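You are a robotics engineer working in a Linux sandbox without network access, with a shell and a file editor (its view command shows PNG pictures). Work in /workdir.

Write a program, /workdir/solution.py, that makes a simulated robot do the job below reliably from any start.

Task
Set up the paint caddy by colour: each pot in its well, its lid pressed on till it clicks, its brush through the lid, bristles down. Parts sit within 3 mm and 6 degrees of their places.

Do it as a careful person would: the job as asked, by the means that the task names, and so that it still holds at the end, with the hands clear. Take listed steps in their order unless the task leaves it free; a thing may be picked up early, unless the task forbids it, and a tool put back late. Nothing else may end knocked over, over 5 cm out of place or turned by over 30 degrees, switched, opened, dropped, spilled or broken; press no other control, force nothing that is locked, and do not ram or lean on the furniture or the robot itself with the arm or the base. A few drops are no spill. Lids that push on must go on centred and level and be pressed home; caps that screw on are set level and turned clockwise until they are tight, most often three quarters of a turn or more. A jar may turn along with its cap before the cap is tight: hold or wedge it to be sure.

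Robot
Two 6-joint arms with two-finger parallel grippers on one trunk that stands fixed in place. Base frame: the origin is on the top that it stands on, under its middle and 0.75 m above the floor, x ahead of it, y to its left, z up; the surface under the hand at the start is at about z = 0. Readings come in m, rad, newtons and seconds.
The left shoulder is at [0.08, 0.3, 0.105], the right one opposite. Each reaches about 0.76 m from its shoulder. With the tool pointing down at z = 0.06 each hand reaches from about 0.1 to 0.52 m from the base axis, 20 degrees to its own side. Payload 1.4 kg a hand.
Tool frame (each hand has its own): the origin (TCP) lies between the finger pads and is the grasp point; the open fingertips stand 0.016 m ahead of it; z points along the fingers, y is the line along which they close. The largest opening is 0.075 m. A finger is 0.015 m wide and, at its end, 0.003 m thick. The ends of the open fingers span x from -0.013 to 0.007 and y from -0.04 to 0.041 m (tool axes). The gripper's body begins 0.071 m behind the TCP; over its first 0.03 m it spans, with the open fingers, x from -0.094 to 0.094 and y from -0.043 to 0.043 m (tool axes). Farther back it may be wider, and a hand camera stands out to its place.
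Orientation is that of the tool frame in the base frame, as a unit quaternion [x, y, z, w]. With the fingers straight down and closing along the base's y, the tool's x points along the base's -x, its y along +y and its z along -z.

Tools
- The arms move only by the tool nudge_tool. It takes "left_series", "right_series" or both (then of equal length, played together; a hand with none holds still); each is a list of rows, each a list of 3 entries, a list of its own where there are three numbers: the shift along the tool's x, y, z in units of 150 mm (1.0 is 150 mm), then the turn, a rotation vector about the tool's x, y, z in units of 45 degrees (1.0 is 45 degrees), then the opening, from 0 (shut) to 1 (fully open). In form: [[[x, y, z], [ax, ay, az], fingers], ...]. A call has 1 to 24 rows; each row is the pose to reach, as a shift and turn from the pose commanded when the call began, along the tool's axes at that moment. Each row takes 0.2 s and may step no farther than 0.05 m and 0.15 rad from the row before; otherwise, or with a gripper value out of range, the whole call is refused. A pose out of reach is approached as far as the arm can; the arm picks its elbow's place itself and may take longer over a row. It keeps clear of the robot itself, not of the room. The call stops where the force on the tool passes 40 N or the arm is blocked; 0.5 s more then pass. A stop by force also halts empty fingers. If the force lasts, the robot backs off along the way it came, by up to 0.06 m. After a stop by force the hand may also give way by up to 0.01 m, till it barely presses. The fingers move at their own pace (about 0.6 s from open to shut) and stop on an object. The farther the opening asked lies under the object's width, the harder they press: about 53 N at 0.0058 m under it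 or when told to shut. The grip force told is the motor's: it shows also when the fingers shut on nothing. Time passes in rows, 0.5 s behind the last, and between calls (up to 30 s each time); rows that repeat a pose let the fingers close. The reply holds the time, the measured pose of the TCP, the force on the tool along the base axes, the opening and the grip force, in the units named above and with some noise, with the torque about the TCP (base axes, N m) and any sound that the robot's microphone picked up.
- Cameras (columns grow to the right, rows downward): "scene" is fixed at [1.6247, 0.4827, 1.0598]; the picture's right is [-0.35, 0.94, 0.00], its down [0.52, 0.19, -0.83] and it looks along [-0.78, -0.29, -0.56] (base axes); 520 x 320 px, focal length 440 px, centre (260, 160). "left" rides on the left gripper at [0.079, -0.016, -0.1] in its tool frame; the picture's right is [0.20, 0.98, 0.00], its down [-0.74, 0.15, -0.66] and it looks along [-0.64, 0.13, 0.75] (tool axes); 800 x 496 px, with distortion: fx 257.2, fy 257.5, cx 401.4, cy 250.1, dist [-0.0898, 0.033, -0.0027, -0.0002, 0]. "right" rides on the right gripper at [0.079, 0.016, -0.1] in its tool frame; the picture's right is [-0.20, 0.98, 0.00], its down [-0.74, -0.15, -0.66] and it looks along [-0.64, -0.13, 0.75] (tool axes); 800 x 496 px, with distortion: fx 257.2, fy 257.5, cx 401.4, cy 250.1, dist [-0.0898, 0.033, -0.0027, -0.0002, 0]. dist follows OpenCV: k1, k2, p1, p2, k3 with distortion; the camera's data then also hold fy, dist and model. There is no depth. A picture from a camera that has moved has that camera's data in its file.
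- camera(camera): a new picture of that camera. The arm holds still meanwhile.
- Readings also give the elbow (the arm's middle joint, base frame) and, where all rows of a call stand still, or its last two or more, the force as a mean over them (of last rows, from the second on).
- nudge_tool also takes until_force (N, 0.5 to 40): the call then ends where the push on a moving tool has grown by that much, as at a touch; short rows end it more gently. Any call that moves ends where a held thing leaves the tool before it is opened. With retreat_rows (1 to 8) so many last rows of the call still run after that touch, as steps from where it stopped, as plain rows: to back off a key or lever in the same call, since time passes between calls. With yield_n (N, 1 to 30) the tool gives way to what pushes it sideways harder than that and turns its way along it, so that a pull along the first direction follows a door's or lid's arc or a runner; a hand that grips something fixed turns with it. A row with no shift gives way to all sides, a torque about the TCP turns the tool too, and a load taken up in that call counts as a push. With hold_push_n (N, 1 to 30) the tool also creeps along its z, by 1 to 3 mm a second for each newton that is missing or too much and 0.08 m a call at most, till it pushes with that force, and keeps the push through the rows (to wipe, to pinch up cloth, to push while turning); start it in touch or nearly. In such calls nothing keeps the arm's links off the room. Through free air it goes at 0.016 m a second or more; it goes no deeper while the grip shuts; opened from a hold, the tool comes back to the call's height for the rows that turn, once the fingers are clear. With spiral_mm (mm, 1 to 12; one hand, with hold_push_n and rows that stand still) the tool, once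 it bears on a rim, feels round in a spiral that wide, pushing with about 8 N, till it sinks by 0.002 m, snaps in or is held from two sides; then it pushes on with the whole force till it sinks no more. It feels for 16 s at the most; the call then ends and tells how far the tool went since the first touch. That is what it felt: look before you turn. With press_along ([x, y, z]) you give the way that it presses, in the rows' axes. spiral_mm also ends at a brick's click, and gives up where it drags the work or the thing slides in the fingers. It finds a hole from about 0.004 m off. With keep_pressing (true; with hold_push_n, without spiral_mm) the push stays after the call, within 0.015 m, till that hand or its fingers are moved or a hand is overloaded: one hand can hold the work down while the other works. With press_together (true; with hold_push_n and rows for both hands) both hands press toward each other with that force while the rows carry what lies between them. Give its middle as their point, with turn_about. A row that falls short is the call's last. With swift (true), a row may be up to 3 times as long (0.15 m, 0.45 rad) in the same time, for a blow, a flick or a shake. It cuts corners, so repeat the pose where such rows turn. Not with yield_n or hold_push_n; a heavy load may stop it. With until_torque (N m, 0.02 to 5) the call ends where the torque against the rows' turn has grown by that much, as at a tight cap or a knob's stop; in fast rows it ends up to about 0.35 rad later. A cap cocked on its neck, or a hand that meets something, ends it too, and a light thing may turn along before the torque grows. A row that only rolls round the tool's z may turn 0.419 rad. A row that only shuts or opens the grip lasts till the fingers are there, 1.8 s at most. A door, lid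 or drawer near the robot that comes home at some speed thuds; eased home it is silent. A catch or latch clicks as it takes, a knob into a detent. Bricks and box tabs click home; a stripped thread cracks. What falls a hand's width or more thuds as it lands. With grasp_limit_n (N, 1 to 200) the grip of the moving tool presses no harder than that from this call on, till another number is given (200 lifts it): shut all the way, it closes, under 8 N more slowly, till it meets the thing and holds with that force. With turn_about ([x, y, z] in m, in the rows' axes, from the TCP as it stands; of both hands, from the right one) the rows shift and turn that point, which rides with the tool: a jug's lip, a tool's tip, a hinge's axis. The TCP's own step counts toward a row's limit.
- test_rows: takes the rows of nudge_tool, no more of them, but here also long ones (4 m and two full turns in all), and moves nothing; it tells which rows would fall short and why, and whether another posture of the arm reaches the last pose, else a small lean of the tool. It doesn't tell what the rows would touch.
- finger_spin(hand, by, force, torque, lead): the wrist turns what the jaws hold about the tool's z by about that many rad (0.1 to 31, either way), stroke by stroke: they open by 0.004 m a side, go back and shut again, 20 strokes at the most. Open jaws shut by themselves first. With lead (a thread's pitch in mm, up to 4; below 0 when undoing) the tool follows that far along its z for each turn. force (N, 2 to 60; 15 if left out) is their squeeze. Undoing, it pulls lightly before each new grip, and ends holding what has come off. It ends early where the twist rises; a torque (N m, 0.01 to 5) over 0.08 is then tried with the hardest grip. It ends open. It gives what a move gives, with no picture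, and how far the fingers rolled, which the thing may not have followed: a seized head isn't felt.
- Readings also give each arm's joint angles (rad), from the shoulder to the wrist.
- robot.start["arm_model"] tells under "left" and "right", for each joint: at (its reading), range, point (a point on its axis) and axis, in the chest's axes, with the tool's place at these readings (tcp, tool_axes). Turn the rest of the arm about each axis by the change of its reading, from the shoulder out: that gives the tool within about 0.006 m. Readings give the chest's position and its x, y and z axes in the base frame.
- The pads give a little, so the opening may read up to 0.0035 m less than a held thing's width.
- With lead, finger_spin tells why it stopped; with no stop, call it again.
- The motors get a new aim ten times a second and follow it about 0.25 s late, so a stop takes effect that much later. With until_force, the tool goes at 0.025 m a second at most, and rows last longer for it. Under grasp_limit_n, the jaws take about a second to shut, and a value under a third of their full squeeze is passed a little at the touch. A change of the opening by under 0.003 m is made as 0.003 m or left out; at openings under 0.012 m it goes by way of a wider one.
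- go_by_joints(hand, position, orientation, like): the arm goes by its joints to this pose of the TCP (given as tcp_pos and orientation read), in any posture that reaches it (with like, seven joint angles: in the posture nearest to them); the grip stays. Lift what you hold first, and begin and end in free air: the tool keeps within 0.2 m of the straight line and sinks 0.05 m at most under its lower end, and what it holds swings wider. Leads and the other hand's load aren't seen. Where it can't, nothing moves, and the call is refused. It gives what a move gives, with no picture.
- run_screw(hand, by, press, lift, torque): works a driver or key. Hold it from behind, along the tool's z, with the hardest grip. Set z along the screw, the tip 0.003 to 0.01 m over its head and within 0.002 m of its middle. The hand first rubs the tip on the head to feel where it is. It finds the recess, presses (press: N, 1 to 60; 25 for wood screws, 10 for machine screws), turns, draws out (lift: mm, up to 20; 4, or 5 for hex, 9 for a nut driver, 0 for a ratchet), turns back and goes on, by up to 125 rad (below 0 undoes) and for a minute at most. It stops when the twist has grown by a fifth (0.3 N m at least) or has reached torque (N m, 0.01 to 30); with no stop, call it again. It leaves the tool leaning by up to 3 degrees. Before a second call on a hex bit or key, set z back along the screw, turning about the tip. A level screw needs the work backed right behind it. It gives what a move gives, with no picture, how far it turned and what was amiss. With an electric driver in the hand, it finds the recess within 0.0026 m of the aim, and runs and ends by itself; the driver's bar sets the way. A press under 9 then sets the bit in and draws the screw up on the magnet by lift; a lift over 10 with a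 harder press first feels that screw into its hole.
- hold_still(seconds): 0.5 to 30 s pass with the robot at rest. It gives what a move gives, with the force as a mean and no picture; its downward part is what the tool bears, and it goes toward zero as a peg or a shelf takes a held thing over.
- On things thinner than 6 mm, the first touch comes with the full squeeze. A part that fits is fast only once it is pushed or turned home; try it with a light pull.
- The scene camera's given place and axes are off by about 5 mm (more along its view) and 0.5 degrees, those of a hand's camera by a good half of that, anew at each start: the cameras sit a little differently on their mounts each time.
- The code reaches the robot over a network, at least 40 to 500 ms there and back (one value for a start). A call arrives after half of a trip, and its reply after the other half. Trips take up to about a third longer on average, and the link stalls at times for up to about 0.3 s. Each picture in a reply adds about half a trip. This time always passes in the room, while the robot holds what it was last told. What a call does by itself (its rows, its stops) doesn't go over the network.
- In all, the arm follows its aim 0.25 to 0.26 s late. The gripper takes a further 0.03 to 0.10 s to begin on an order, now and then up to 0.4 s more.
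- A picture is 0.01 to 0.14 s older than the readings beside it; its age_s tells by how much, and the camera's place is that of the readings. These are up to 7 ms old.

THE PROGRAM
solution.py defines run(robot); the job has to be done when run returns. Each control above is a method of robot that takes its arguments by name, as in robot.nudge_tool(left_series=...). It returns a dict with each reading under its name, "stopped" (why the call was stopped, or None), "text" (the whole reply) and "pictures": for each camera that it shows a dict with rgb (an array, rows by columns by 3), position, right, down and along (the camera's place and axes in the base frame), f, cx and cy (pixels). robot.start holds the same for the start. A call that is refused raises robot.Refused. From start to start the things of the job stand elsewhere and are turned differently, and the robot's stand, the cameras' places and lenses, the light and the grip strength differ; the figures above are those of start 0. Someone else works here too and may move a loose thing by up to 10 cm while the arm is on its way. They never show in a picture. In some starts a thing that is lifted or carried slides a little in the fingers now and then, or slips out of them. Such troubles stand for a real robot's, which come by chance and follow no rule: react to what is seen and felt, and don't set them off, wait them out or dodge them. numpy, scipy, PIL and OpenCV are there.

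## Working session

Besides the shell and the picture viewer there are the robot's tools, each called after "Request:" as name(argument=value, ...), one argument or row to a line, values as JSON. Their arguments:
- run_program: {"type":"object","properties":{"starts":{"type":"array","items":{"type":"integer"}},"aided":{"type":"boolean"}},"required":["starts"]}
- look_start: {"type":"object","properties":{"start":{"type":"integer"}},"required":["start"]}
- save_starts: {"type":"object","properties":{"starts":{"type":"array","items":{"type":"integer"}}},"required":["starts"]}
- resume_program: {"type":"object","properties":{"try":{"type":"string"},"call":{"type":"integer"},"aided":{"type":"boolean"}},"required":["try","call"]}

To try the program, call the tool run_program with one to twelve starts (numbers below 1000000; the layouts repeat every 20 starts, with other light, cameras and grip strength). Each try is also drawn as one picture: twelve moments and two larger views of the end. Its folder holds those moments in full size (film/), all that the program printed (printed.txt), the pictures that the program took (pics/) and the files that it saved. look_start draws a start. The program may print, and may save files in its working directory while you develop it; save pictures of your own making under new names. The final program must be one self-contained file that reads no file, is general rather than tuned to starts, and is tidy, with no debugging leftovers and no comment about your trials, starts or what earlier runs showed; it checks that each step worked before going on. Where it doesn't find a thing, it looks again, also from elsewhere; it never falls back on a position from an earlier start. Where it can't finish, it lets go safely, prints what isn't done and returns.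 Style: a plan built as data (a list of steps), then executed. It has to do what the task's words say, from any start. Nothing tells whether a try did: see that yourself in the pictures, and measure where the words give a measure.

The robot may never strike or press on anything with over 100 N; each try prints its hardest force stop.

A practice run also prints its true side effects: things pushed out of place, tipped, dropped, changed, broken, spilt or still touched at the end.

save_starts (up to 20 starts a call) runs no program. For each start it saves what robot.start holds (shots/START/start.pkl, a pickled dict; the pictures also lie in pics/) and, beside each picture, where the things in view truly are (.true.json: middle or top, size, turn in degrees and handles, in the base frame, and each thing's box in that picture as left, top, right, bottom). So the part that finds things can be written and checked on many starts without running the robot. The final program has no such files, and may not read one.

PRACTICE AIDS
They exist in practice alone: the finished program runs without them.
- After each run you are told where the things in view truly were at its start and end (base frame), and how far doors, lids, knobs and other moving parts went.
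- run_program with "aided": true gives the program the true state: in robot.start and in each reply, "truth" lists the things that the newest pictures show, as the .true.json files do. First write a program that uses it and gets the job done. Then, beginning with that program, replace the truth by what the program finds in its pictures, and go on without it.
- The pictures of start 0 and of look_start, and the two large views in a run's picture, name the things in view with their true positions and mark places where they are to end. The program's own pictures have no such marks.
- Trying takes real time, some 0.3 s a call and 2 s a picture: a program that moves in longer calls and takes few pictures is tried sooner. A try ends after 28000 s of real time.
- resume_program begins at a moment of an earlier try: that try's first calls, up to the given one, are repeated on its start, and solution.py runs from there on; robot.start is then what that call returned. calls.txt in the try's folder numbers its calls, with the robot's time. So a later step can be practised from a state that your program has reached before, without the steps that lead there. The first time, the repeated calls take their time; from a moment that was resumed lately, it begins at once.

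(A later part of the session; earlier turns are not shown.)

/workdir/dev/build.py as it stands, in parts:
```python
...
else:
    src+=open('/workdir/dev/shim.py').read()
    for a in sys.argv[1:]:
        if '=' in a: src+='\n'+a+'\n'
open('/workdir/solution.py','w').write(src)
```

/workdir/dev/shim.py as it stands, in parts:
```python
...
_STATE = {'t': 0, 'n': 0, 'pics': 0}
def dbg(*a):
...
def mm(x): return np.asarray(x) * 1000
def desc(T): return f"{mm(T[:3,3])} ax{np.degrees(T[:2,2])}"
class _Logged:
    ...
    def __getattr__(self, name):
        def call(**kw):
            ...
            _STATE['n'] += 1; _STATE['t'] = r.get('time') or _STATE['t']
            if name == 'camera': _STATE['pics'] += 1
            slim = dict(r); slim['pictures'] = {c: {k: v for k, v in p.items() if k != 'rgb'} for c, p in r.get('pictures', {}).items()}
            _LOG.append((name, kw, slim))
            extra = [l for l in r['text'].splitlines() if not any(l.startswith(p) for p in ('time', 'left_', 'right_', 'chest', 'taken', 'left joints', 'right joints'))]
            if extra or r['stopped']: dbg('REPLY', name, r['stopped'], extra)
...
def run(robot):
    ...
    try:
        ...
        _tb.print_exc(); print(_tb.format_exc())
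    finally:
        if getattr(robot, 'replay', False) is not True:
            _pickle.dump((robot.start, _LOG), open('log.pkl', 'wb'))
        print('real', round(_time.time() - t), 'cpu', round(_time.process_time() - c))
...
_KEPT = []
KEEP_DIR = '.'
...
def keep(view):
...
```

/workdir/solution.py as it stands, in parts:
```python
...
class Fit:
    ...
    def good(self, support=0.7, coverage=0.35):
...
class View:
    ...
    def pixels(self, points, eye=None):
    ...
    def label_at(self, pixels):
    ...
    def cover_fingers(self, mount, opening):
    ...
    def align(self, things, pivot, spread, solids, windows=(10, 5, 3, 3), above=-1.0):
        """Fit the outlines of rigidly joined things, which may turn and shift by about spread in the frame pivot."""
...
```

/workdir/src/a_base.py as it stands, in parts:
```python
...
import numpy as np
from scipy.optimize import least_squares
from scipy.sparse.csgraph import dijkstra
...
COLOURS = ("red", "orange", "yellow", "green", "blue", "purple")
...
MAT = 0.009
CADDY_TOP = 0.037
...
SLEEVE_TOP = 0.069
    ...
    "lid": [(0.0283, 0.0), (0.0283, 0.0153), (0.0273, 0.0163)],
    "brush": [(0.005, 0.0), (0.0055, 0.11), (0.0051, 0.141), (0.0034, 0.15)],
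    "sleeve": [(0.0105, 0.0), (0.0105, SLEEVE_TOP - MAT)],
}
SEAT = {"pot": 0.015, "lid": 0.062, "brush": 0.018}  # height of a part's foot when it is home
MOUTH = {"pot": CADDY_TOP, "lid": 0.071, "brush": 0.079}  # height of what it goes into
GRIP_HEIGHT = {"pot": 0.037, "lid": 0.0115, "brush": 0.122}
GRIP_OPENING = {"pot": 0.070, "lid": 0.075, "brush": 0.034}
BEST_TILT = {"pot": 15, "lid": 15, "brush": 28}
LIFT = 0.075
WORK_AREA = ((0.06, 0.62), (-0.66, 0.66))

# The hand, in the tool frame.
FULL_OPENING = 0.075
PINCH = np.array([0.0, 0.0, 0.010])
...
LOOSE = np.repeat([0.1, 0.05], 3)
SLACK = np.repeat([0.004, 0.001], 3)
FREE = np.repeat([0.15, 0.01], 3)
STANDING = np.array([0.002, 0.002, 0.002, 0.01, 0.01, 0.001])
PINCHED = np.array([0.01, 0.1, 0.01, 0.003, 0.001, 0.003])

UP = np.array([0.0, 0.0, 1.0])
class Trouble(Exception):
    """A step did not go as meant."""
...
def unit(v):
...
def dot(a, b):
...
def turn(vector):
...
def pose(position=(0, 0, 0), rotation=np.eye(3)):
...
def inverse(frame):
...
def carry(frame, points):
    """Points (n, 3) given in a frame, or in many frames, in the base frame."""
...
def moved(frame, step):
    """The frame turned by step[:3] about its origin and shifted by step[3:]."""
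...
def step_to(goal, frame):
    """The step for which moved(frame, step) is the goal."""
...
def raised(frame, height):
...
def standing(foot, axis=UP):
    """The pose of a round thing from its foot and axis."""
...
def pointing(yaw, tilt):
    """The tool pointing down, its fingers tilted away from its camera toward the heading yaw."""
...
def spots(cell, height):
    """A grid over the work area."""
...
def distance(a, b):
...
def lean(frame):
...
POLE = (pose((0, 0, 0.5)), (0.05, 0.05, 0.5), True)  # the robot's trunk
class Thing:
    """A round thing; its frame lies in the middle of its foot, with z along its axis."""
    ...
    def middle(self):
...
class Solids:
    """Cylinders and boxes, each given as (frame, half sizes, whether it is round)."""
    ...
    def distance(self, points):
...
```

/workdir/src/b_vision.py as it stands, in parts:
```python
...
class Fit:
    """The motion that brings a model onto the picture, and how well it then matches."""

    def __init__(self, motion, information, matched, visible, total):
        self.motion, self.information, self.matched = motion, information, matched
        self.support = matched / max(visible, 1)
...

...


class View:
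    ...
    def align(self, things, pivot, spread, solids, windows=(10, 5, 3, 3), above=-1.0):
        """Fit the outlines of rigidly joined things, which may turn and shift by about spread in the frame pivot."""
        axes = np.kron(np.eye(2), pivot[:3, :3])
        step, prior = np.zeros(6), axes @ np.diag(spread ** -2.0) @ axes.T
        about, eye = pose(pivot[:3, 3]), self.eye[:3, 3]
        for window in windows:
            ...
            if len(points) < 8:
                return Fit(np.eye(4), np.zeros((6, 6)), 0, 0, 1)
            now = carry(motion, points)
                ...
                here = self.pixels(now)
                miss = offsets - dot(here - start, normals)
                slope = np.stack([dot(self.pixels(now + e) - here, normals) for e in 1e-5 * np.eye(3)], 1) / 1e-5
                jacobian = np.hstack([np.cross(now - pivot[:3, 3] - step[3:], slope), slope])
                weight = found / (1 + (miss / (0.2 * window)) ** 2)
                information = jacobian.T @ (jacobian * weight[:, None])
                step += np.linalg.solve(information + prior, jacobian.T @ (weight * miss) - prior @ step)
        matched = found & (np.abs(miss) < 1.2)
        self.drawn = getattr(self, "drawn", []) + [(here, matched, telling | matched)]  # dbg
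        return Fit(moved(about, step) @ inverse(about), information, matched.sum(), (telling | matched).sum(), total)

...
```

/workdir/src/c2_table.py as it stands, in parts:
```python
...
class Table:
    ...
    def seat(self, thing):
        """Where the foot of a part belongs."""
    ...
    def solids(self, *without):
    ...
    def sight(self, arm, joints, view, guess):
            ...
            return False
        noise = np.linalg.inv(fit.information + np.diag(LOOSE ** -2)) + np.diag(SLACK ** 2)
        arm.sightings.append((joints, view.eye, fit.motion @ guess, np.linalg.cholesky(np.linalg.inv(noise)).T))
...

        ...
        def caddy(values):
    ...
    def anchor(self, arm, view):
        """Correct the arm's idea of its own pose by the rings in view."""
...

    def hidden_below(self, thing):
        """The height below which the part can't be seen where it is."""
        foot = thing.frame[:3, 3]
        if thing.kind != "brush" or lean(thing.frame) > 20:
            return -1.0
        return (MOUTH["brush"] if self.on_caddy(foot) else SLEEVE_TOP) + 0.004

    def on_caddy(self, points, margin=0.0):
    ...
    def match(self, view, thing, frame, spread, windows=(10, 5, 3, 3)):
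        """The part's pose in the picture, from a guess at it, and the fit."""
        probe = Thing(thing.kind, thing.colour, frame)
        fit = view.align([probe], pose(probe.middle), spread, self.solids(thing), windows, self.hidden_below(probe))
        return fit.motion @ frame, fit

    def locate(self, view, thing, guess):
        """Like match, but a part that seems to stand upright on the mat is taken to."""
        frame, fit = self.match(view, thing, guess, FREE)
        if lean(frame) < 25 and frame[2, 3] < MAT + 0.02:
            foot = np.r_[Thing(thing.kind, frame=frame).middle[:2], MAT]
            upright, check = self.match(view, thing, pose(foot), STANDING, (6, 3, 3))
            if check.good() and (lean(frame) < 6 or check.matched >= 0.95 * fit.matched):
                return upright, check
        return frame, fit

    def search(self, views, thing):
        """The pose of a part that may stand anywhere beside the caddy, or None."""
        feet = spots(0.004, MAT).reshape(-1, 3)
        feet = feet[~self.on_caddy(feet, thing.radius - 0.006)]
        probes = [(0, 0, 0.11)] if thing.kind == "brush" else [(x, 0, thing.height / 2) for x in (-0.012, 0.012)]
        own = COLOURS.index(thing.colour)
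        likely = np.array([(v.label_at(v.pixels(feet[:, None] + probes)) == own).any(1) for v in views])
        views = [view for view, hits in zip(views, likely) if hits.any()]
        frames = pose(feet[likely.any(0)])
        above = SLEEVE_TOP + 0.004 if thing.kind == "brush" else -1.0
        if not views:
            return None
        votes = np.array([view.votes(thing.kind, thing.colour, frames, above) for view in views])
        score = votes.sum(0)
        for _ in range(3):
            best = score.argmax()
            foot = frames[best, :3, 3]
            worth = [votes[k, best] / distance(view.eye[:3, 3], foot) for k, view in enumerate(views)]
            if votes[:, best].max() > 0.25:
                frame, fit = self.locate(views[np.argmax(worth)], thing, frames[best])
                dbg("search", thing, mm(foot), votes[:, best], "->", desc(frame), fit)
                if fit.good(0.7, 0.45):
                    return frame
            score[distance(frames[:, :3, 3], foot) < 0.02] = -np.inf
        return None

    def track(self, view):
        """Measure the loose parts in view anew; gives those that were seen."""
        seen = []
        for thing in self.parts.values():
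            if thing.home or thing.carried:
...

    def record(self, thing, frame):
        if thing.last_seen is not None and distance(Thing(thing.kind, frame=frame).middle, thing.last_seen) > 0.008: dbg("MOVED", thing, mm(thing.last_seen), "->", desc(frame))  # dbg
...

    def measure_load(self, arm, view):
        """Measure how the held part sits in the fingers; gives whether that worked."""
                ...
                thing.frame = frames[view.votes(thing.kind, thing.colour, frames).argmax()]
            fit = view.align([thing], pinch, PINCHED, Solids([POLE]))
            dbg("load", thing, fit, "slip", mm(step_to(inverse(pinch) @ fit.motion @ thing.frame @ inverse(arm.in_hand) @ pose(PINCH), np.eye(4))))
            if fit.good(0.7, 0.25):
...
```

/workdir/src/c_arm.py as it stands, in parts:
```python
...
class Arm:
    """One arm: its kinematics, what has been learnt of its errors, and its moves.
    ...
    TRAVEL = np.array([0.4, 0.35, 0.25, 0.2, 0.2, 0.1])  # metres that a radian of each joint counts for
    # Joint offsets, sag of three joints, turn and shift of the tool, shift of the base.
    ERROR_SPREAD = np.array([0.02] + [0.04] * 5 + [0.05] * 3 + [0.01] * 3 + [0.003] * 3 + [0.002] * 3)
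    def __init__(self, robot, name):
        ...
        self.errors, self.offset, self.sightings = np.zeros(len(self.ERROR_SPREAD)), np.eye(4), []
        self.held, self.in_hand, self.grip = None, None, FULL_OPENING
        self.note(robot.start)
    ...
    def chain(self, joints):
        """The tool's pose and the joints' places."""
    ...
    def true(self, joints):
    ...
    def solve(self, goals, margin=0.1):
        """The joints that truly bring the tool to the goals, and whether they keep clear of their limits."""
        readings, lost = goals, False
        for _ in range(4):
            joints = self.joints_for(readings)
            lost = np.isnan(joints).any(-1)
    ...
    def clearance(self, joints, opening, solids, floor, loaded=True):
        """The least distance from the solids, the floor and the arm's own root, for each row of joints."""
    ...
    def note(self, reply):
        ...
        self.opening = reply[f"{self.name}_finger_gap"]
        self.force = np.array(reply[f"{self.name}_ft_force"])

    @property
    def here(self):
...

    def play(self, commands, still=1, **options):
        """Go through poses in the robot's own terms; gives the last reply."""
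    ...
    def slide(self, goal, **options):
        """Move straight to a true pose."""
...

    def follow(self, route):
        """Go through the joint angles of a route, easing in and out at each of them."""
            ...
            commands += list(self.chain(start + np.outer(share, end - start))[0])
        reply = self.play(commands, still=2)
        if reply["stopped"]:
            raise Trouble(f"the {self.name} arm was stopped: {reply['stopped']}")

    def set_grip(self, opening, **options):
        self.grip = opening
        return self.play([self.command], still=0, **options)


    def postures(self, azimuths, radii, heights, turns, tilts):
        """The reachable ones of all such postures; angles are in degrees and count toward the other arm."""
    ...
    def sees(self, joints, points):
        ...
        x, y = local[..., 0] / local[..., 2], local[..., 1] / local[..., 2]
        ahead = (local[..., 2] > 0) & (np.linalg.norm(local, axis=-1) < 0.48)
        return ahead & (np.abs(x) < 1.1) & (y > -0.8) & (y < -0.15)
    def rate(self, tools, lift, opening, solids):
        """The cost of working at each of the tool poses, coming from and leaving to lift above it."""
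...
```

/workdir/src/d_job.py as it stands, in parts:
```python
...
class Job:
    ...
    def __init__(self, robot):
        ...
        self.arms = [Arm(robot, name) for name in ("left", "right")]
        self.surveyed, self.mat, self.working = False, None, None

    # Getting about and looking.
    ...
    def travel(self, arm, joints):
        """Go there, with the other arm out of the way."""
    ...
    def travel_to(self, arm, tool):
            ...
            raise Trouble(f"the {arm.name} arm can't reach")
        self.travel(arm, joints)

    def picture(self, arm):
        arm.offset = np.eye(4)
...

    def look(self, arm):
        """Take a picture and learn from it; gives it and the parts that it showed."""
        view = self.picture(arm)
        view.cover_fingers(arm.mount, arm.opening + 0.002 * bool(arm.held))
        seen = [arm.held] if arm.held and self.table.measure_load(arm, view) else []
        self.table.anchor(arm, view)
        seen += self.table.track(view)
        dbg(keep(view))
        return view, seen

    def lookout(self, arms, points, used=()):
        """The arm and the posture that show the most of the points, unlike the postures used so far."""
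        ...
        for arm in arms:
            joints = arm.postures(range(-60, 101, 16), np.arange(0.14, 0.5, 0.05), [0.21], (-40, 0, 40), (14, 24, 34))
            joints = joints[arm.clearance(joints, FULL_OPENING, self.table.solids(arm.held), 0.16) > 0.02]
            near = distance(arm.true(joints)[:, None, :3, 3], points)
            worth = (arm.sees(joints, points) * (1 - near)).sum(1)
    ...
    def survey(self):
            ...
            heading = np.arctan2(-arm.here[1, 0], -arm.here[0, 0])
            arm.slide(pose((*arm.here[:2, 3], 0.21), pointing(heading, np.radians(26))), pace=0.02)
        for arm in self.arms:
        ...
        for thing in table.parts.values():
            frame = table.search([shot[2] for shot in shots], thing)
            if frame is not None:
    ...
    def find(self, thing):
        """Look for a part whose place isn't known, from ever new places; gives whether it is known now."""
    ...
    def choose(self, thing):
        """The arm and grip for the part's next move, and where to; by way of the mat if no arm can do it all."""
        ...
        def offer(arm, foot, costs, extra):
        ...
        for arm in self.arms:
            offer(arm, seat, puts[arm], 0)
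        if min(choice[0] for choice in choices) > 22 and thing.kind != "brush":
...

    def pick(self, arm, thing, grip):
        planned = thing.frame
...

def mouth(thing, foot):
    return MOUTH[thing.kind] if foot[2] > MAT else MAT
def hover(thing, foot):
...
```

```bash
cd /workdir; python3 - <<'E'
import re
def sub(path, old, new, count=1):
    s=open(path).read(); assert s.count(old)>=1, (path, old); open(path,'w').write(s.replace(old,new,count))
A='src/a_base.py'; B='src/b_vision.py'; C='src/c_arm.py'; T='src/c2_table.py'
sub(A,'"brush": [(0.005, 0.0), (0.0055, 0.11), (0.0051, 0.141), (0.0034, 0.15)],','"brush": [(0.0049, 0.04), (0.0055, 0.11), (0.0051, 0.141), (0.0034, 0.15)],  # its coloured handle')
sub(A,'SEAT = {"pot": 0.015, "lid": 0.062, "brush": 0.018}','SEAT = {"pot": 0.017, "lid": 0.060, "brush": 0.019}')
sub(A,'MOUTH = {"pot": CADDY_TOP, "lid": 0.071, "brush": 0.079}','MOUTH = {"pot": CADDY_TOP, "lid": 0.073, "brush": 0.077}')
sub(A,'PINCHED = np.array([0.01, 0.1, 0.01, 0.003, 0.001, 0.003])','''SEATED = np.array([0.002, 0.002, 0.002, 0.002, 0.002, 0.0005])
PINCHED = np.array([0.01, 0.1, 0.01, 0.003, 0.001, 0.003])
SWELL = 0.3  # pixels by which an outline may seem too wide or too narrow''')
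# swell nuisance parameter
sub(B,'''        axes = np.kron(np.eye(2), pivot[:3, :3])
        step, prior = np.zeros(6), axes @ np.diag(spread ** -2.0) @ axes.T
''','''        axes = block_diag(pivot[:3, :3], pivot[:3, :3], 1)
        values, prior = np.zeros(7), axes @ np.diag(np.r_[spread, SWELL] ** -2.0) @ axes.T
        step, swell = values[:6], values[6:]
''')
sub(B,'miss = offsets - dot(here - start, normals)','miss = offsets - dot(here - start, normals) - swell')
sub(B,'jacobian = np.hstack([np.cross(now - pivot[:3, 3] - step[3:], slope), slope])','jacobian = np.c_[np.cross(now - pivot[:3, 3] - step[3:], slope), slope, np.ones(len(now))]')
sub(B,'step += np.linalg.solve(information + prior, jacobian.T @ (weight * miss) - prior @ step)','values += np.linalg.solve(information + prior, jacobian.T @ (weight * miss) - prior @ values)')
sub(B,'''        return Fit(moved(about, step) @ inverse(about), information, matched.sum(), (telling | matched).sum(), total)''','''        self.swell = swell[0]  # dbg
        doubt = np.linalg.inv(information + prior)[:6, :6]
        return Fit(moved(about, step) @ inverse(about), doubt, matched.sum(), (telling | matched).sum(), total)''')
sub(B,'return Fit(np.eye(4), np.zeros((6, 6)), 0, 0, 1)','return Fit(np.eye(4), np.eye(6), 0, 0, 1)')
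sub(B,'''    """The motion that brings a model onto the picture, and how well it then matches."""

    def __init__(self, motion, information, matched, visible, total):
        self.motion, self.information, self.matched = motion, information, matched''','''    """The motion that brings a model onto the picture, its covariance, and how well the model then matches."""

    def __init__(self, motion, doubt, matched, visible, total):
        self.motion, self.doubt, self.matched = motion, doubt, matched''')
sub(A,'from scipy.optimize import','from scipy.linalg import block_diag\nfrom scipy.optimize import')
sub(T,'noise = np.linalg.inv(fit.information + np.diag(LOOSE ** -2)) + np.diag(SLACK ** 2)','noise = fit.doubt + np.diag(SLACK ** 2)')

s=open(C).read()
i=s.index('    def play(self'); j=s.index('    def follow(self')
s=s[:i]+'''    def play(self, commands):
        """Go through poses in the robot's own terms."""
        while len(commands):
            part, commands = np.array(commands[:24]), commands[24:]
            steps = step_to(inverse(self.command) @ part, np.eye(4))
            rows = [[(s[3:] / 0.15).tolist(), (s[:3] / (np.pi / 4)).tolist(), self.grip / FULL_OPENING] for s in steps]
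            reply = self.robot.nudge_tool(**{f"{self.name}_series": rows})
            self.note(reply)
            self.command = part[-1]
            if reply["stopped"] or "out of reach" in reply["text"]:
                self.command, self.in_step = self.reading, False
                raise Trouble(f"the {self.name} arm was stopped: {reply['stopped'] or 'out of reach'}")

    def aim(self, command, pace=0.015):
        """Move the command in a straight line."""
        step = step_to(command, self.command)
        count = int(np.ceil(max(np.linalg.norm(step[3:]) / pace, np.linalg.norm(step[:3]) / 0.08, 1e-9)))
        self.play(moved(self.command, np.outer(np.arange(1, count + 1) / count, step)))

    def reading_at(self, goal):
        joints, reachable = self.solve(goal, margin=0.0)
        if not reachable:
            raise Trouble(f"the {self.name} arm can't reach")
        return self.chain(joints)[0]

    def glide(self, goal):
        """Move straight to a true pose, give or take the lag of the joints."""
        self.aim(self.reading_at(goal))

    def creep(self, goal):
        """Take a short step to a true pose with the lag that the joints have now, so that it cancels."""
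        self.aim(moved(self.command, step_to(self.reading_at(goal), self.reading)), pace=0.012)

    def press(self, point, force):
        """Push a point of the hand straight down: aim each springy joint as far beyond its place as that takes."""
        heights = carry(self.true(self.joints + 1e-4 * np.eye(7, 6)), point[None])[:, 0, 2]
        levers = (heights[6] - heights[:6]) / 1e-4
        self.aim(self.chain(self.joints + force * levers / self.STIFFNESS)[0], pace=0.005)

'''+s[j:]
s=s.replace('''        reply = self.play(commands, still=2)
        if reply["stopped"]:
            raise Trouble(f"the {self.name} arm was stopped: {reply['stopped']}")

    def set_grip(self, opening, **options):
        self.grip = opening
        return self.play([self.command], still=0, **options)

''','''        self.play(commands + commands[-1:])

    def set_grip(self, opening):
        self.grip = opening
        self.play([self.command])
''')
s=s.replace('''    # Joint offsets, sag''','''    STIFFNESS = np.array([80, 80, 80, 40, 10, 10])  # N m a radian
    # Joint offsets, sag''')
s=s.replace('''        self.force = np.array(reply[f"{self.name}_ft_force"])
''','''        self.force = np.array(reply[f"{self.name}_ft_force"])
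        self.clicks += "click" in reply["text"]
''')
s=s.replace("self.held, self.in_hand, self.grip = None, None, FULL_OPENING","self.held, self.in_hand, self.grip, self.clicks = None, None, FULL_OPENING, 0")
open(C,'w').write(s)
E
python3 - <<'E'
import pickle
s=pickle.load(open('/workdir/shots/0/start.pkl','rb')); print(list(s)); print(s['text'][:1500])
E
```

```text
['stopped', 'text', 'time', 'left_tcp_pos', 'left_orientation', 'left_ft_force', 'left_torque', 'left_finger_gap', 'left_grasp_force', 'left_joint angles', 'left_elbow', 'right_tcp_pos', 'right_orientation', 'right_ft_force', 'right_torque', 'right_finger_gap', 'right_grasp_force', 'right_joint angles', 'right_elbow', 'chest position', 'chest axes', 'pictures', 'arm_model']
time: 0.0
left_tcp_pos: [0.3988, 0.2943, 0.1195]
left_orientation: [-0.001, 1.0, -0.005, -0.003]
left_ft_force: [-0.1, -0.7, 0.3]
left_torque: [-0.05, 0.01, -0.01]
left_finger_gap: 0.0751
left_grasp_force: 0.0
left_joint angles: [0.009, 0.44, 0.0, 1.309, 1.396, 1.56, 0.012]
left_elbow: [0.1921, 0.2992, 0.344]
right_tcp_pos: [0.3994, -0.295, 0.1205]
right_orientation: [0.004, 1.0, 0.004, -0.009]
right_ft_force: [-0.2, 0.7, 0.1]
right_torque: [0.0, -0.02, 0.02]
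right_finger_gap: 0.0751
right_grasp_force: 0.1
right_joint angles: [0.009, 0.456, 0.0, 1.285, 1.419, 1.562, 0.016]
right_elbow: [0.1959, -0.2991, 0.3421]
chest position: [0.0, -0.0, 0.105]
chest axes: [[1.0, 0.0, 0.0], [0.0, 1.0, 0.0], [0.0, 0.0, 1.0]]
```

```bash
cd /workdir; python3 - <<'E'
T='src/c2_table.py'; J='src/d_job.py'; A='src/a_base.py'
s=open(A).read()
s=s.replace("STANDING = np.array([0.002, 0.002, 0.002, 0.01, 0.01, 0.001])","STANDING = np.array([0.002, 0.002, 0.002, 0.01, 0.01, 0.0015])")
s=s.replace("PINCHED = np.array([0.01, 0.1, 0.01, 0.003, 0.001, 0.003])",'''PINCHED = {"pot": np.array([0.01, 0.1, 0.01, 0.003, 0.001, 0.003]),
           "lid": np.array([0.01, 0.1, 0.01, 0.003, 0.001, 0.003]),
           "brush": np.array([0.015, 0.03, 0.015, 0.002, 0.001, 0.003])}''')
open(A,'w').write(s)
s=open(T).read()
i=s.index('    def locate(self'); j=s.index('    def record(self')
s=s[:i]+'''    def locate(self, view, thing, guess):
        """Like match, but a part is taken to stand upright on the mat unless it plainly doesn't."""
        frame, fit = self.match(view, thing, guess, FREE)
        foot = Thing(thing.kind, frame=frame if fit.good() else guess).middle * (1, 1, 0) + MAT * UP
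        upright, check = self.match(view, thing, pose(foot), STANDING, (8, 4, 3))
        if fit.good(0.8) and (fit.matched > 1.12 * check.matched or not check.good()):
            return frame, fit
        return upright, check

    def search(self, views, thing, around, reach):
        """The pose of a part that stands on the mat within reach of a place, or None."""
        feet = spots(0.004, MAT).reshape(-1, 3)
        feet = feet[(distance(feet[:, :2], around[:2]) < reach) & ~self.on_caddy(feet, thing.radius - 0.006)]
        probes = [(0, 0, 0.11)] if thing.kind == "brush" else [(x, 0, thing.height / 2) for x in (-0.012, 0.012)]
        own = COLOURS.index(thing.colour)
        near = np.array([distance(feet, view.eye[:3, 3]) < SIGHT for view in views])
        likely = np.zeros_like(near)
        for view, close, hits in zip(views, near, likely):
            hits[close] = (view.label_at(view.pixels(feet[close, None] + probes)) == own).all(1)
        some, others = likely.any(0), self.solids(thing, *self.sleeves.values())
        some[some] = others.distance(feet[some] + UP * thing.height / 2) > thing.radius / 2
        if not some.any():
            return None
        frames, likely = pose(feet[some]), likely[:, some]
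        votes = np.zeros(likely.shape)
        for view, hits, row in zip(views, likely, votes):
            if hits.any():
                row[hits] = view.votes(thing.kind, thing.colour, frames[hits], self.hidden_below(thing.kind, frames[0]))
        score = votes.sum(0)
        for _ in range(3):
            best = score.argmax()
            foot = frames[best, :3, 3]
            if score[best] < 0.3:
                break
            worth = [votes[k, best] / distance(view.eye[:3, 3], foot) for k, view in enumerate(views)]
            frame, fit = self.locate(views[np.argmax(worth)], thing, frames[best])
            dbg("search", thing, mm(foot), votes[:, best], "->", desc(frame), fit)
            if fit.good(0.75, 0.6):
                return frame
            score[distance(frames[:, :3, 3], foot) < 0.02] = -np.inf
        return None

    def track(self, view, around, reach):
        """Check the loose parts within reach of a place against the picture; gives those that it shows."""
        loose, seen = [t for t in self.parts.values() if not (t.home or t.carried)], []
        for thing in loose:
            if thing.frame is not None and distance(thing.middle[:2], around[:2]) < reach:
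                frame, fit = self.locate(view, thing, thing.frame)
                if fit.good(0.7, 0.5):
                    self.record(thing, frame)
                    seen.append(thing)
                elif fit.coverage > 0.5 and fit.support < 0.4:
                    dbg("GONE", thing, fit)
                    thing.frame = None
        for thing in loose:
            if thing not in seen and (thing.frame is None or thing.kind != "brush"):
                frame = self.search([view], thing, around, reach)
                if frame is not None:
                    self.record(thing, frame)
                    seen.append(thing)
        return seen

'''+s[j:]
s=s.replace('''    def hidden_below(self, thing):
        """The height below which the part can't be seen where it is."""
        foot = thing.frame[:3, 3]
        if thing.kind != "brush" or lean(thing.frame) > 20:
            return -1.0
        return (MOUTH["brush"] if self.on_caddy(foot) else SLEEVE_TOP) + 0.004
''','''    def hidden_below(self, kind, frame):
        """The height below which a part can't be seen where it is."""
        if kind != "brush" or lean(frame) > 20:
            return -1.0
        return (MOUTH["brush"] if self.on_caddy(frame[:3, 3]) else SLEEVE_TOP) + 0.004
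''')
s=s.replace('''        fit = view.align([probe], pose(probe.middle), spread, self.solids(thing), windows, self.hidden_below(probe))
''','''        above = self.hidden_below(thing.kind, frame)
        fit = view.align([probe], pose(probe.middle), spread, self.solids(thing), windows, above)
''')
s=s.replace("pinch, PINCHED, Solids","pinch, PINCHED[thing.kind], Solids")
s=s.replace('dbg("load", thing, fit, "slip"','dbg("load", thing, fit, "swell %.2f" % getattr(view, "swell", 0), "slip"')
open(T,'w').write(s)
s=open(A).read()
s=s.replace("LIFT = 0.075\n","LIFT = 0.075\nSIGHT = 0.45  # how far a hand camera sees well\n")
open(A,'w').write(s)

s=open('src/c_arm.py').read()
s=s.replace("(np.linalg.norm(local, axis=-1) < 0.48)","(np.linalg.norm(local, axis=-1) < SIGHT)")
open('src/c_arm.py','w').write(s)

s=open(J).read()
i=s.index('    def look(self'); j=s.index('    def lookout(self')
s=s[:i]+'''    def look(self, arm):
        """Take a picture, and correct the arm's idea of its pose by it."""
        view = self.picture(arm)
        view.cover_fingers(arm.mount, arm.opening + 0.002 * bool(arm.held))
        if arm.held:
            self.table.measure_load(arm, view)
        self.table.anchor(arm, view)
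        dbg(later(view))
        return view

'''+s[j:]
s=s.replace('''            joints = arm.postures(range(-60, 101, 16), np.arange(0.14, 0.5, 0.05), [0.21], (-40, 0, 40), (14, 24, 34))
            joints = joints[arm.clearance(joints, FULL_OPENING, self.table.solids(arm.held), 0.16) > 0.02]
''','''            joints = self.lookouts[arm]
''')
s=s.replace('''        self.surveyed, self.mat, self.working = False, None, None
''','''        self.surveyed, self.mat, self.working, self.lookouts = False, None, None, {}
        for arm in self.arms:
            joints = arm.postures(range(-60, 101, 16), np.arange(0.14, 0.5, 0.05), [0.21], (-40, 0, 40), (14, 24, 34))
            self.lookouts[arm] = joints[arm.clearance(joints, FULL_OPENING, Solids([POLE]), 0.17) > 0.015]
''')
s=s.replace("arm.slide(pose((*arm.here[:2, 3], 0.21), pointing(heading, np.radians(26))), pace=0.02)","arm.glide(pose((*arm.here[:2, 3], 0.21), pointing(heading, np.radians(26))))")
s=s.replace("for _ in range(4):\n                tour.append","for _ in range(3):\n                tour.append")
s=s.replace("frame = table.search([shot[2] for shot in shots], thing)","frame = table.search([shot[2] for shot in shots], thing, table.caddy[:3, 3], np.inf)")
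s=s.replace("            self.travel(arm, joints)\n            self.look(arm)\n","            self.travel(arm, joints)\n            self.table.track(self.look(arm), around, reach + 0.05)\n")
s=s.replace('''            offer(arm, seat, puts[arm], 0)''','''            offer(arm, seat, puts[arm], 1.5 * (arm is not self.working))''')
i=s.index('    def pick(self'); j=s.index('def mouth(')
s=s[:i]+'''    def lower(self, arm, goal, point, entry, tolerance, stride):
        """Lower the tool onto a goal pose, keeping a point of the hand on its plumb line.

        From entry above the goal on, it may meet something; gives how far above the goal it ends.
        """
        def miss():
            return carry(goal, point[None])[0] - carry(arm.here, point[None])[0]

        def step(height, turning=False):
            height = min(height, -miss()[2] - 0.0007)
            arm.creep(raised(goal, height) if turning else pose(miss() + height * UP) @ arm.here)
            dbg("   step", mm(-miss()), mm(step_to(arm.here, goal)[:3]), arm.force)

        if -miss()[2] > entry + 0.024:
            arm.glide(raised(goal, entry + 0.018))
            dbg("   glide", mm(-miss()), mm(step_to(arm.here, goal)[:3]), arm.force)
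        step(entry + 0.011, turning=True)
        step(entry + 0.006)
        for _ in range(4):
            if np.linalg.norm(miss()[:2]) < tolerance or -miss()[2] < entry + 0.002:
                break
            step(-miss()[2] - 0.0015)
        free = arm.force[2]
        for _ in range(int(entry / stride) + 6):
            if -miss()[2] < 0.0012 or arm.force[2] > free + TOUCH:
                break
            step(max(-miss()[2] - stride, 0))
        return -miss()[2]

    def pick(self, arm, thing, grip):
        entry = thing.height - GRIP_HEIGHT[thing.kind] + 0.009
        planned, arm.grip = thing.frame @ grip, GRIP_OPENING[thing.kind]
        self.travel_to(arm, raised(planned, entry + 0.028))
        if thing not in self.table.track(self.look(arm), thing.middle, 0.13):
            thing.frame = None
            raise Trouble("it isn't where it was")
        tool = thing.frame @ grip
        change = step_to(tool, planned)
        dbg("pick", thing, desc(thing.frame), "change", mm(change), "hand off", mm(step_to(arm.here, tool)))
        room = arm.clearance(arm.solve(tool[None])[0], arm.grip, self.table.solids(thing), 0.0)[0]
        if np.linalg.norm(change[3:]) > 0.015 or np.linalg.norm(change[:3]) > 0.15 or room < 0.002:
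            raise Trouble("things have moved")
        if self.lower(arm, tool, PINCH, entry, 0.002, 0.012) > 0.004:
            raise Trouble("the fingers met something")
        in_hand = inverse(arm.here) @ thing.frame
        arm.set_grip(0.0)
        axis = unit(in_hand[:3, 2] * (1, 0, 1))
        held_at = carry(in_hand, UP[None] * GRIP_HEIGHT[thing.kind])[0] * (1, 0, 1)
        arm.in_hand = standing(held_at - axis * GRIP_HEIGHT[thing.kind], axis)
        arm.held, thing.carried = thing, True
        self.check_grip(arm)
        arm.glide(raised(arm.here, LIFT))
        self.check_grip(arm)

    def check_grip(self, arm):
        dbg("gap %.1f" % mm(arm.opening))
        if not -0.006 < arm.opening - 2 * arm.held.radius < 0.003:
            raise Trouble("it isn't in the fingers")

    def line_up(self, arm, foot):
        """Bring the held part upright above its place; gives the frame that it is to have there, and the picture."""
        thing = arm.held
        lift = hover(thing, foot)
        for _ in range(3):
            frames = pose(foot, turn(np.outer(self.YAWS, UP)))
            costs = arm.rate(frames @ inverse(arm.in_hand), lift, GRIP_OPENING[thing.kind], self.table.solids(thing))
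            if np.isinf(costs.min()):
                raise Trouble("it can't be put there as it is held")
            frame, before = frames[costs.argmin()], arm.in_hand
            self.travel_to(arm, raised(frame, lift) @ inverse(before))
            self.check_grip(arm)
            view = self.look(arm)
            change = step_to(arm.in_hand, before)
            if arm.in_hand is not before and np.linalg.norm(change[:3]) < 0.1 and np.linalg.norm(change[3:]) < 0.012:
                break
        dbg("hover", desc(pose(-foot) @ arm.here @ arm.in_hand), truth(thing))
        return frame, view

    def put(self, arm, foot):
        thing = arm.held
        frame, view = self.line_up(arm, foot)
        if thing.kind == "lid":
            pot = self.table.parts["pot", thing.colour]
            seen, fit = self.table.match(view, pot, pose(self.table.seat(pot)), SEATED, (6, 3, 3))
            dbg("pot", desc(pose(-self.table.seat(pot)) @ seen), fit, "before", desc(pose(-self.table.seat(pot)) @ pot.frame), truth(pot))
            frame[:2, 3] = pot.frame[:2, 3]
            dbg(checkpoint(self, arm=arm, frame=frame, view=view))
        self.insert(arm, frame)

    def insert(self, arm, frame):
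        thing, foot = arm.held, frame[:3, 3]
        entry = mouth(thing, foot) - foot[2]
        stride = {"pot": 0.006, "lid": 0.004, "brush": 0.008}[thing.kind]
        left = self.lower(arm, frame @ inverse(arm.in_hand), arm.in_hand[:3, 3], entry, 0.0006, stride)
        dbg("left %.1f" % mm(left))
        if thing.kind == "lid":
            point = carry(arm.in_hand, UP[None] * thing.height)[0]
            for force in (8, 16, 24, 32):
                arm.press(point, force)
                dbg("press", force, desc(pose(-foot) @ arm.here @ arm.in_hand), arm.force, arm.clicks)
            arm.press(point, 2)
            dbg("eased", desc(pose(-foot) @ arm.here @ arm.in_hand), arm.force)
        thing.frame = arm.here @ arm.in_hand
        self.let_go(arm)
        view = self.look(arm)
        for spread in (FREE, SEATED):
            seen, fit = self.table.match(view, thing, pose(foot), spread, (6, 3, 3))
            dbg("placed", thing, desc(pose(-self.table.seat(thing)) @ seen), fit, truth(thing))
        thing.frame = seen if fit.good() else pose(foot)

    def let_go(self, arm):
        thing, arm.held = arm.held, None
        arm.set_grip(GRIP_OPENING[thing.kind])
        thing.carried = False
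        arm.glide(raised(arm.here, thing.height - GRIP_HEIGHT[thing.kind] + 0.04))

    def set_up(self, kind, colour):
        thing = self.table.parts[kind, colour]
        for _ in range(4):
            if thing.home or not self.find(thing):
                return
            try:
                arm, grip, foot = self.choose(thing)
                self.pick(arm, thing, grip)
                self.put(arm, foot)
                thing.home = foot[2] > MAT
                thing.last_seen = thing.middle
                dbg(checkpoint(self))
            except Trouble as trouble:
                dbg("TROUBLE", thing, trouble)
                if self.working.held:
                    raise
                self.working.glide(raised(self.working.here, 0.03))


'''+s[j:]
open(J,'w').write(s)
s=open(A).read()
s=s.replace("LIFT = 0.075\n","LIFT = 0.075\nTOUCH = 4.5  # newtons that tell a touch from the friction of the joints\n")
open(A,'w').write(s)
E
cat >> dev/shim.py <<'E'

import sys as _sys, types as _types, base64 as _b64, zlib as _zlib
_mod = _types.ModuleType('sol'); _sys.modules['sol'] = _mod
for _c in (Job, Arm, Table, Thing, View):
    _c.__module__ = 'sol'; setattr(_mod, _c.__name__, _c)
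def _gs(self):
    return {k: v for k, v in self.__dict__.items() if k != 'robot'}
Job.__getstate__ = Arm.__getstate__ = _gs
def checkpoint(job, **extra):
    extra.pop('view', None)
    if KEEP_DIR == '.': _pickle.dump((job, extra, dict(_STATE)), open(f"ck_{_STATE['n']:04d}.pkl", 'wb'))
    print('CHECKPOINT', _STATE['n'])
def restore(robot):
    job, extra, state = _pickle.loads(_zlib.decompress(_b64.b64decode(RESUME)))
    _STATE.update(state)
    job.robot = robot
    for a in job.arms: a.robot = robot
    return job, extra
def later(view):
    if KEEP_DIR != '.': _KEPT.append(view)
def truth(thing):
    name = {'pot': 'pot', 'lid': 'lid', 'brush': 'brush'}[thing.kind]
    c = [t for t in _STATE.get('truth') or [] if name in t['name']]
    if not c or thing.frame is None: return ''
    t = min(c, key=lambda t: distance(np.array(t['centre']), thing.middle))
    return f"TRUE mid {mm(t['centre'])} tilt {t['tilt']} mine-true {mm(thing.middle - t['centre'])}"
E
python3 - <<'E'
p='/workdir/dev/shim.py'; s=open(p).read()
s=s.replace("            if name == 'camera': _STATE['pics'] += 1\n","            if name == 'camera': _STATE['pics'] += 1; _STATE['truth'] = r.get('truth')\n")
s=s.replace("('time', 'left_', 'right_', 'chest', 'taken', 'left joints', 'right joints')","('time', 'left_', 'right_', 'chest', 'taken', 'left joints', 'right joints', 'truth')")
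s=s.replace("    finally:\n","    finally:\n        for v in _KEPT: keep(v)\n")
open(p,'w').write(s)
p='/workdir/dev/build.py'; s=open(p).read()
s=s.replace("        if '=' in a: src+='\\n'+a+'\\n'\n","""        if a.endswith('.pkl'):
            import base64,zlib
            src+='\\nRESUME=%r\\n'%base64.b64encode(zlib.compress(open(a,'rb').read())).decode()
        elif a.endswith('.py'): src+='\\n'+open(a).read()
        elif '=' in a: src+='\\n'+a+'\\n'
""")
open(p,'w').write(s)
E
cat dev/build.py; python3 dev/build.py "ONLY=('green','orange')"; python3 -c "import solution"; python3 -m pyflakes solution.py 2>&1 | head
```

```text
import sys,re
src=''.join(open('/workdir/src/'+f).read() for f in ['a_base.py','b_vision.py','c_arm.py','c2_table.py','d_job.py'])
if 'final' in sys.argv:
    src=''.join(l for l in src.splitlines(True) if not l.rstrip().endswith('# dbg') and not l.lstrip().startswith('dbg('))
else:
    src+=open('/workdir/dev/shim.py').read()
    for a in sys.argv[1:]:
        if a.endswith('.pkl'):
            import base64,zlib
            src+='\nRESUME=%r\n'%base64.b64encode(zlib.compress(open(a,'rb').read())).decode()
        elif a.endswith('.py'): src+='\n'+open(a).read()
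        elif '=' in a: src+='\n'+a+'\n'
open('/workdir/solution.py','w').write(src)
python3.13: No module named pyflakes
```

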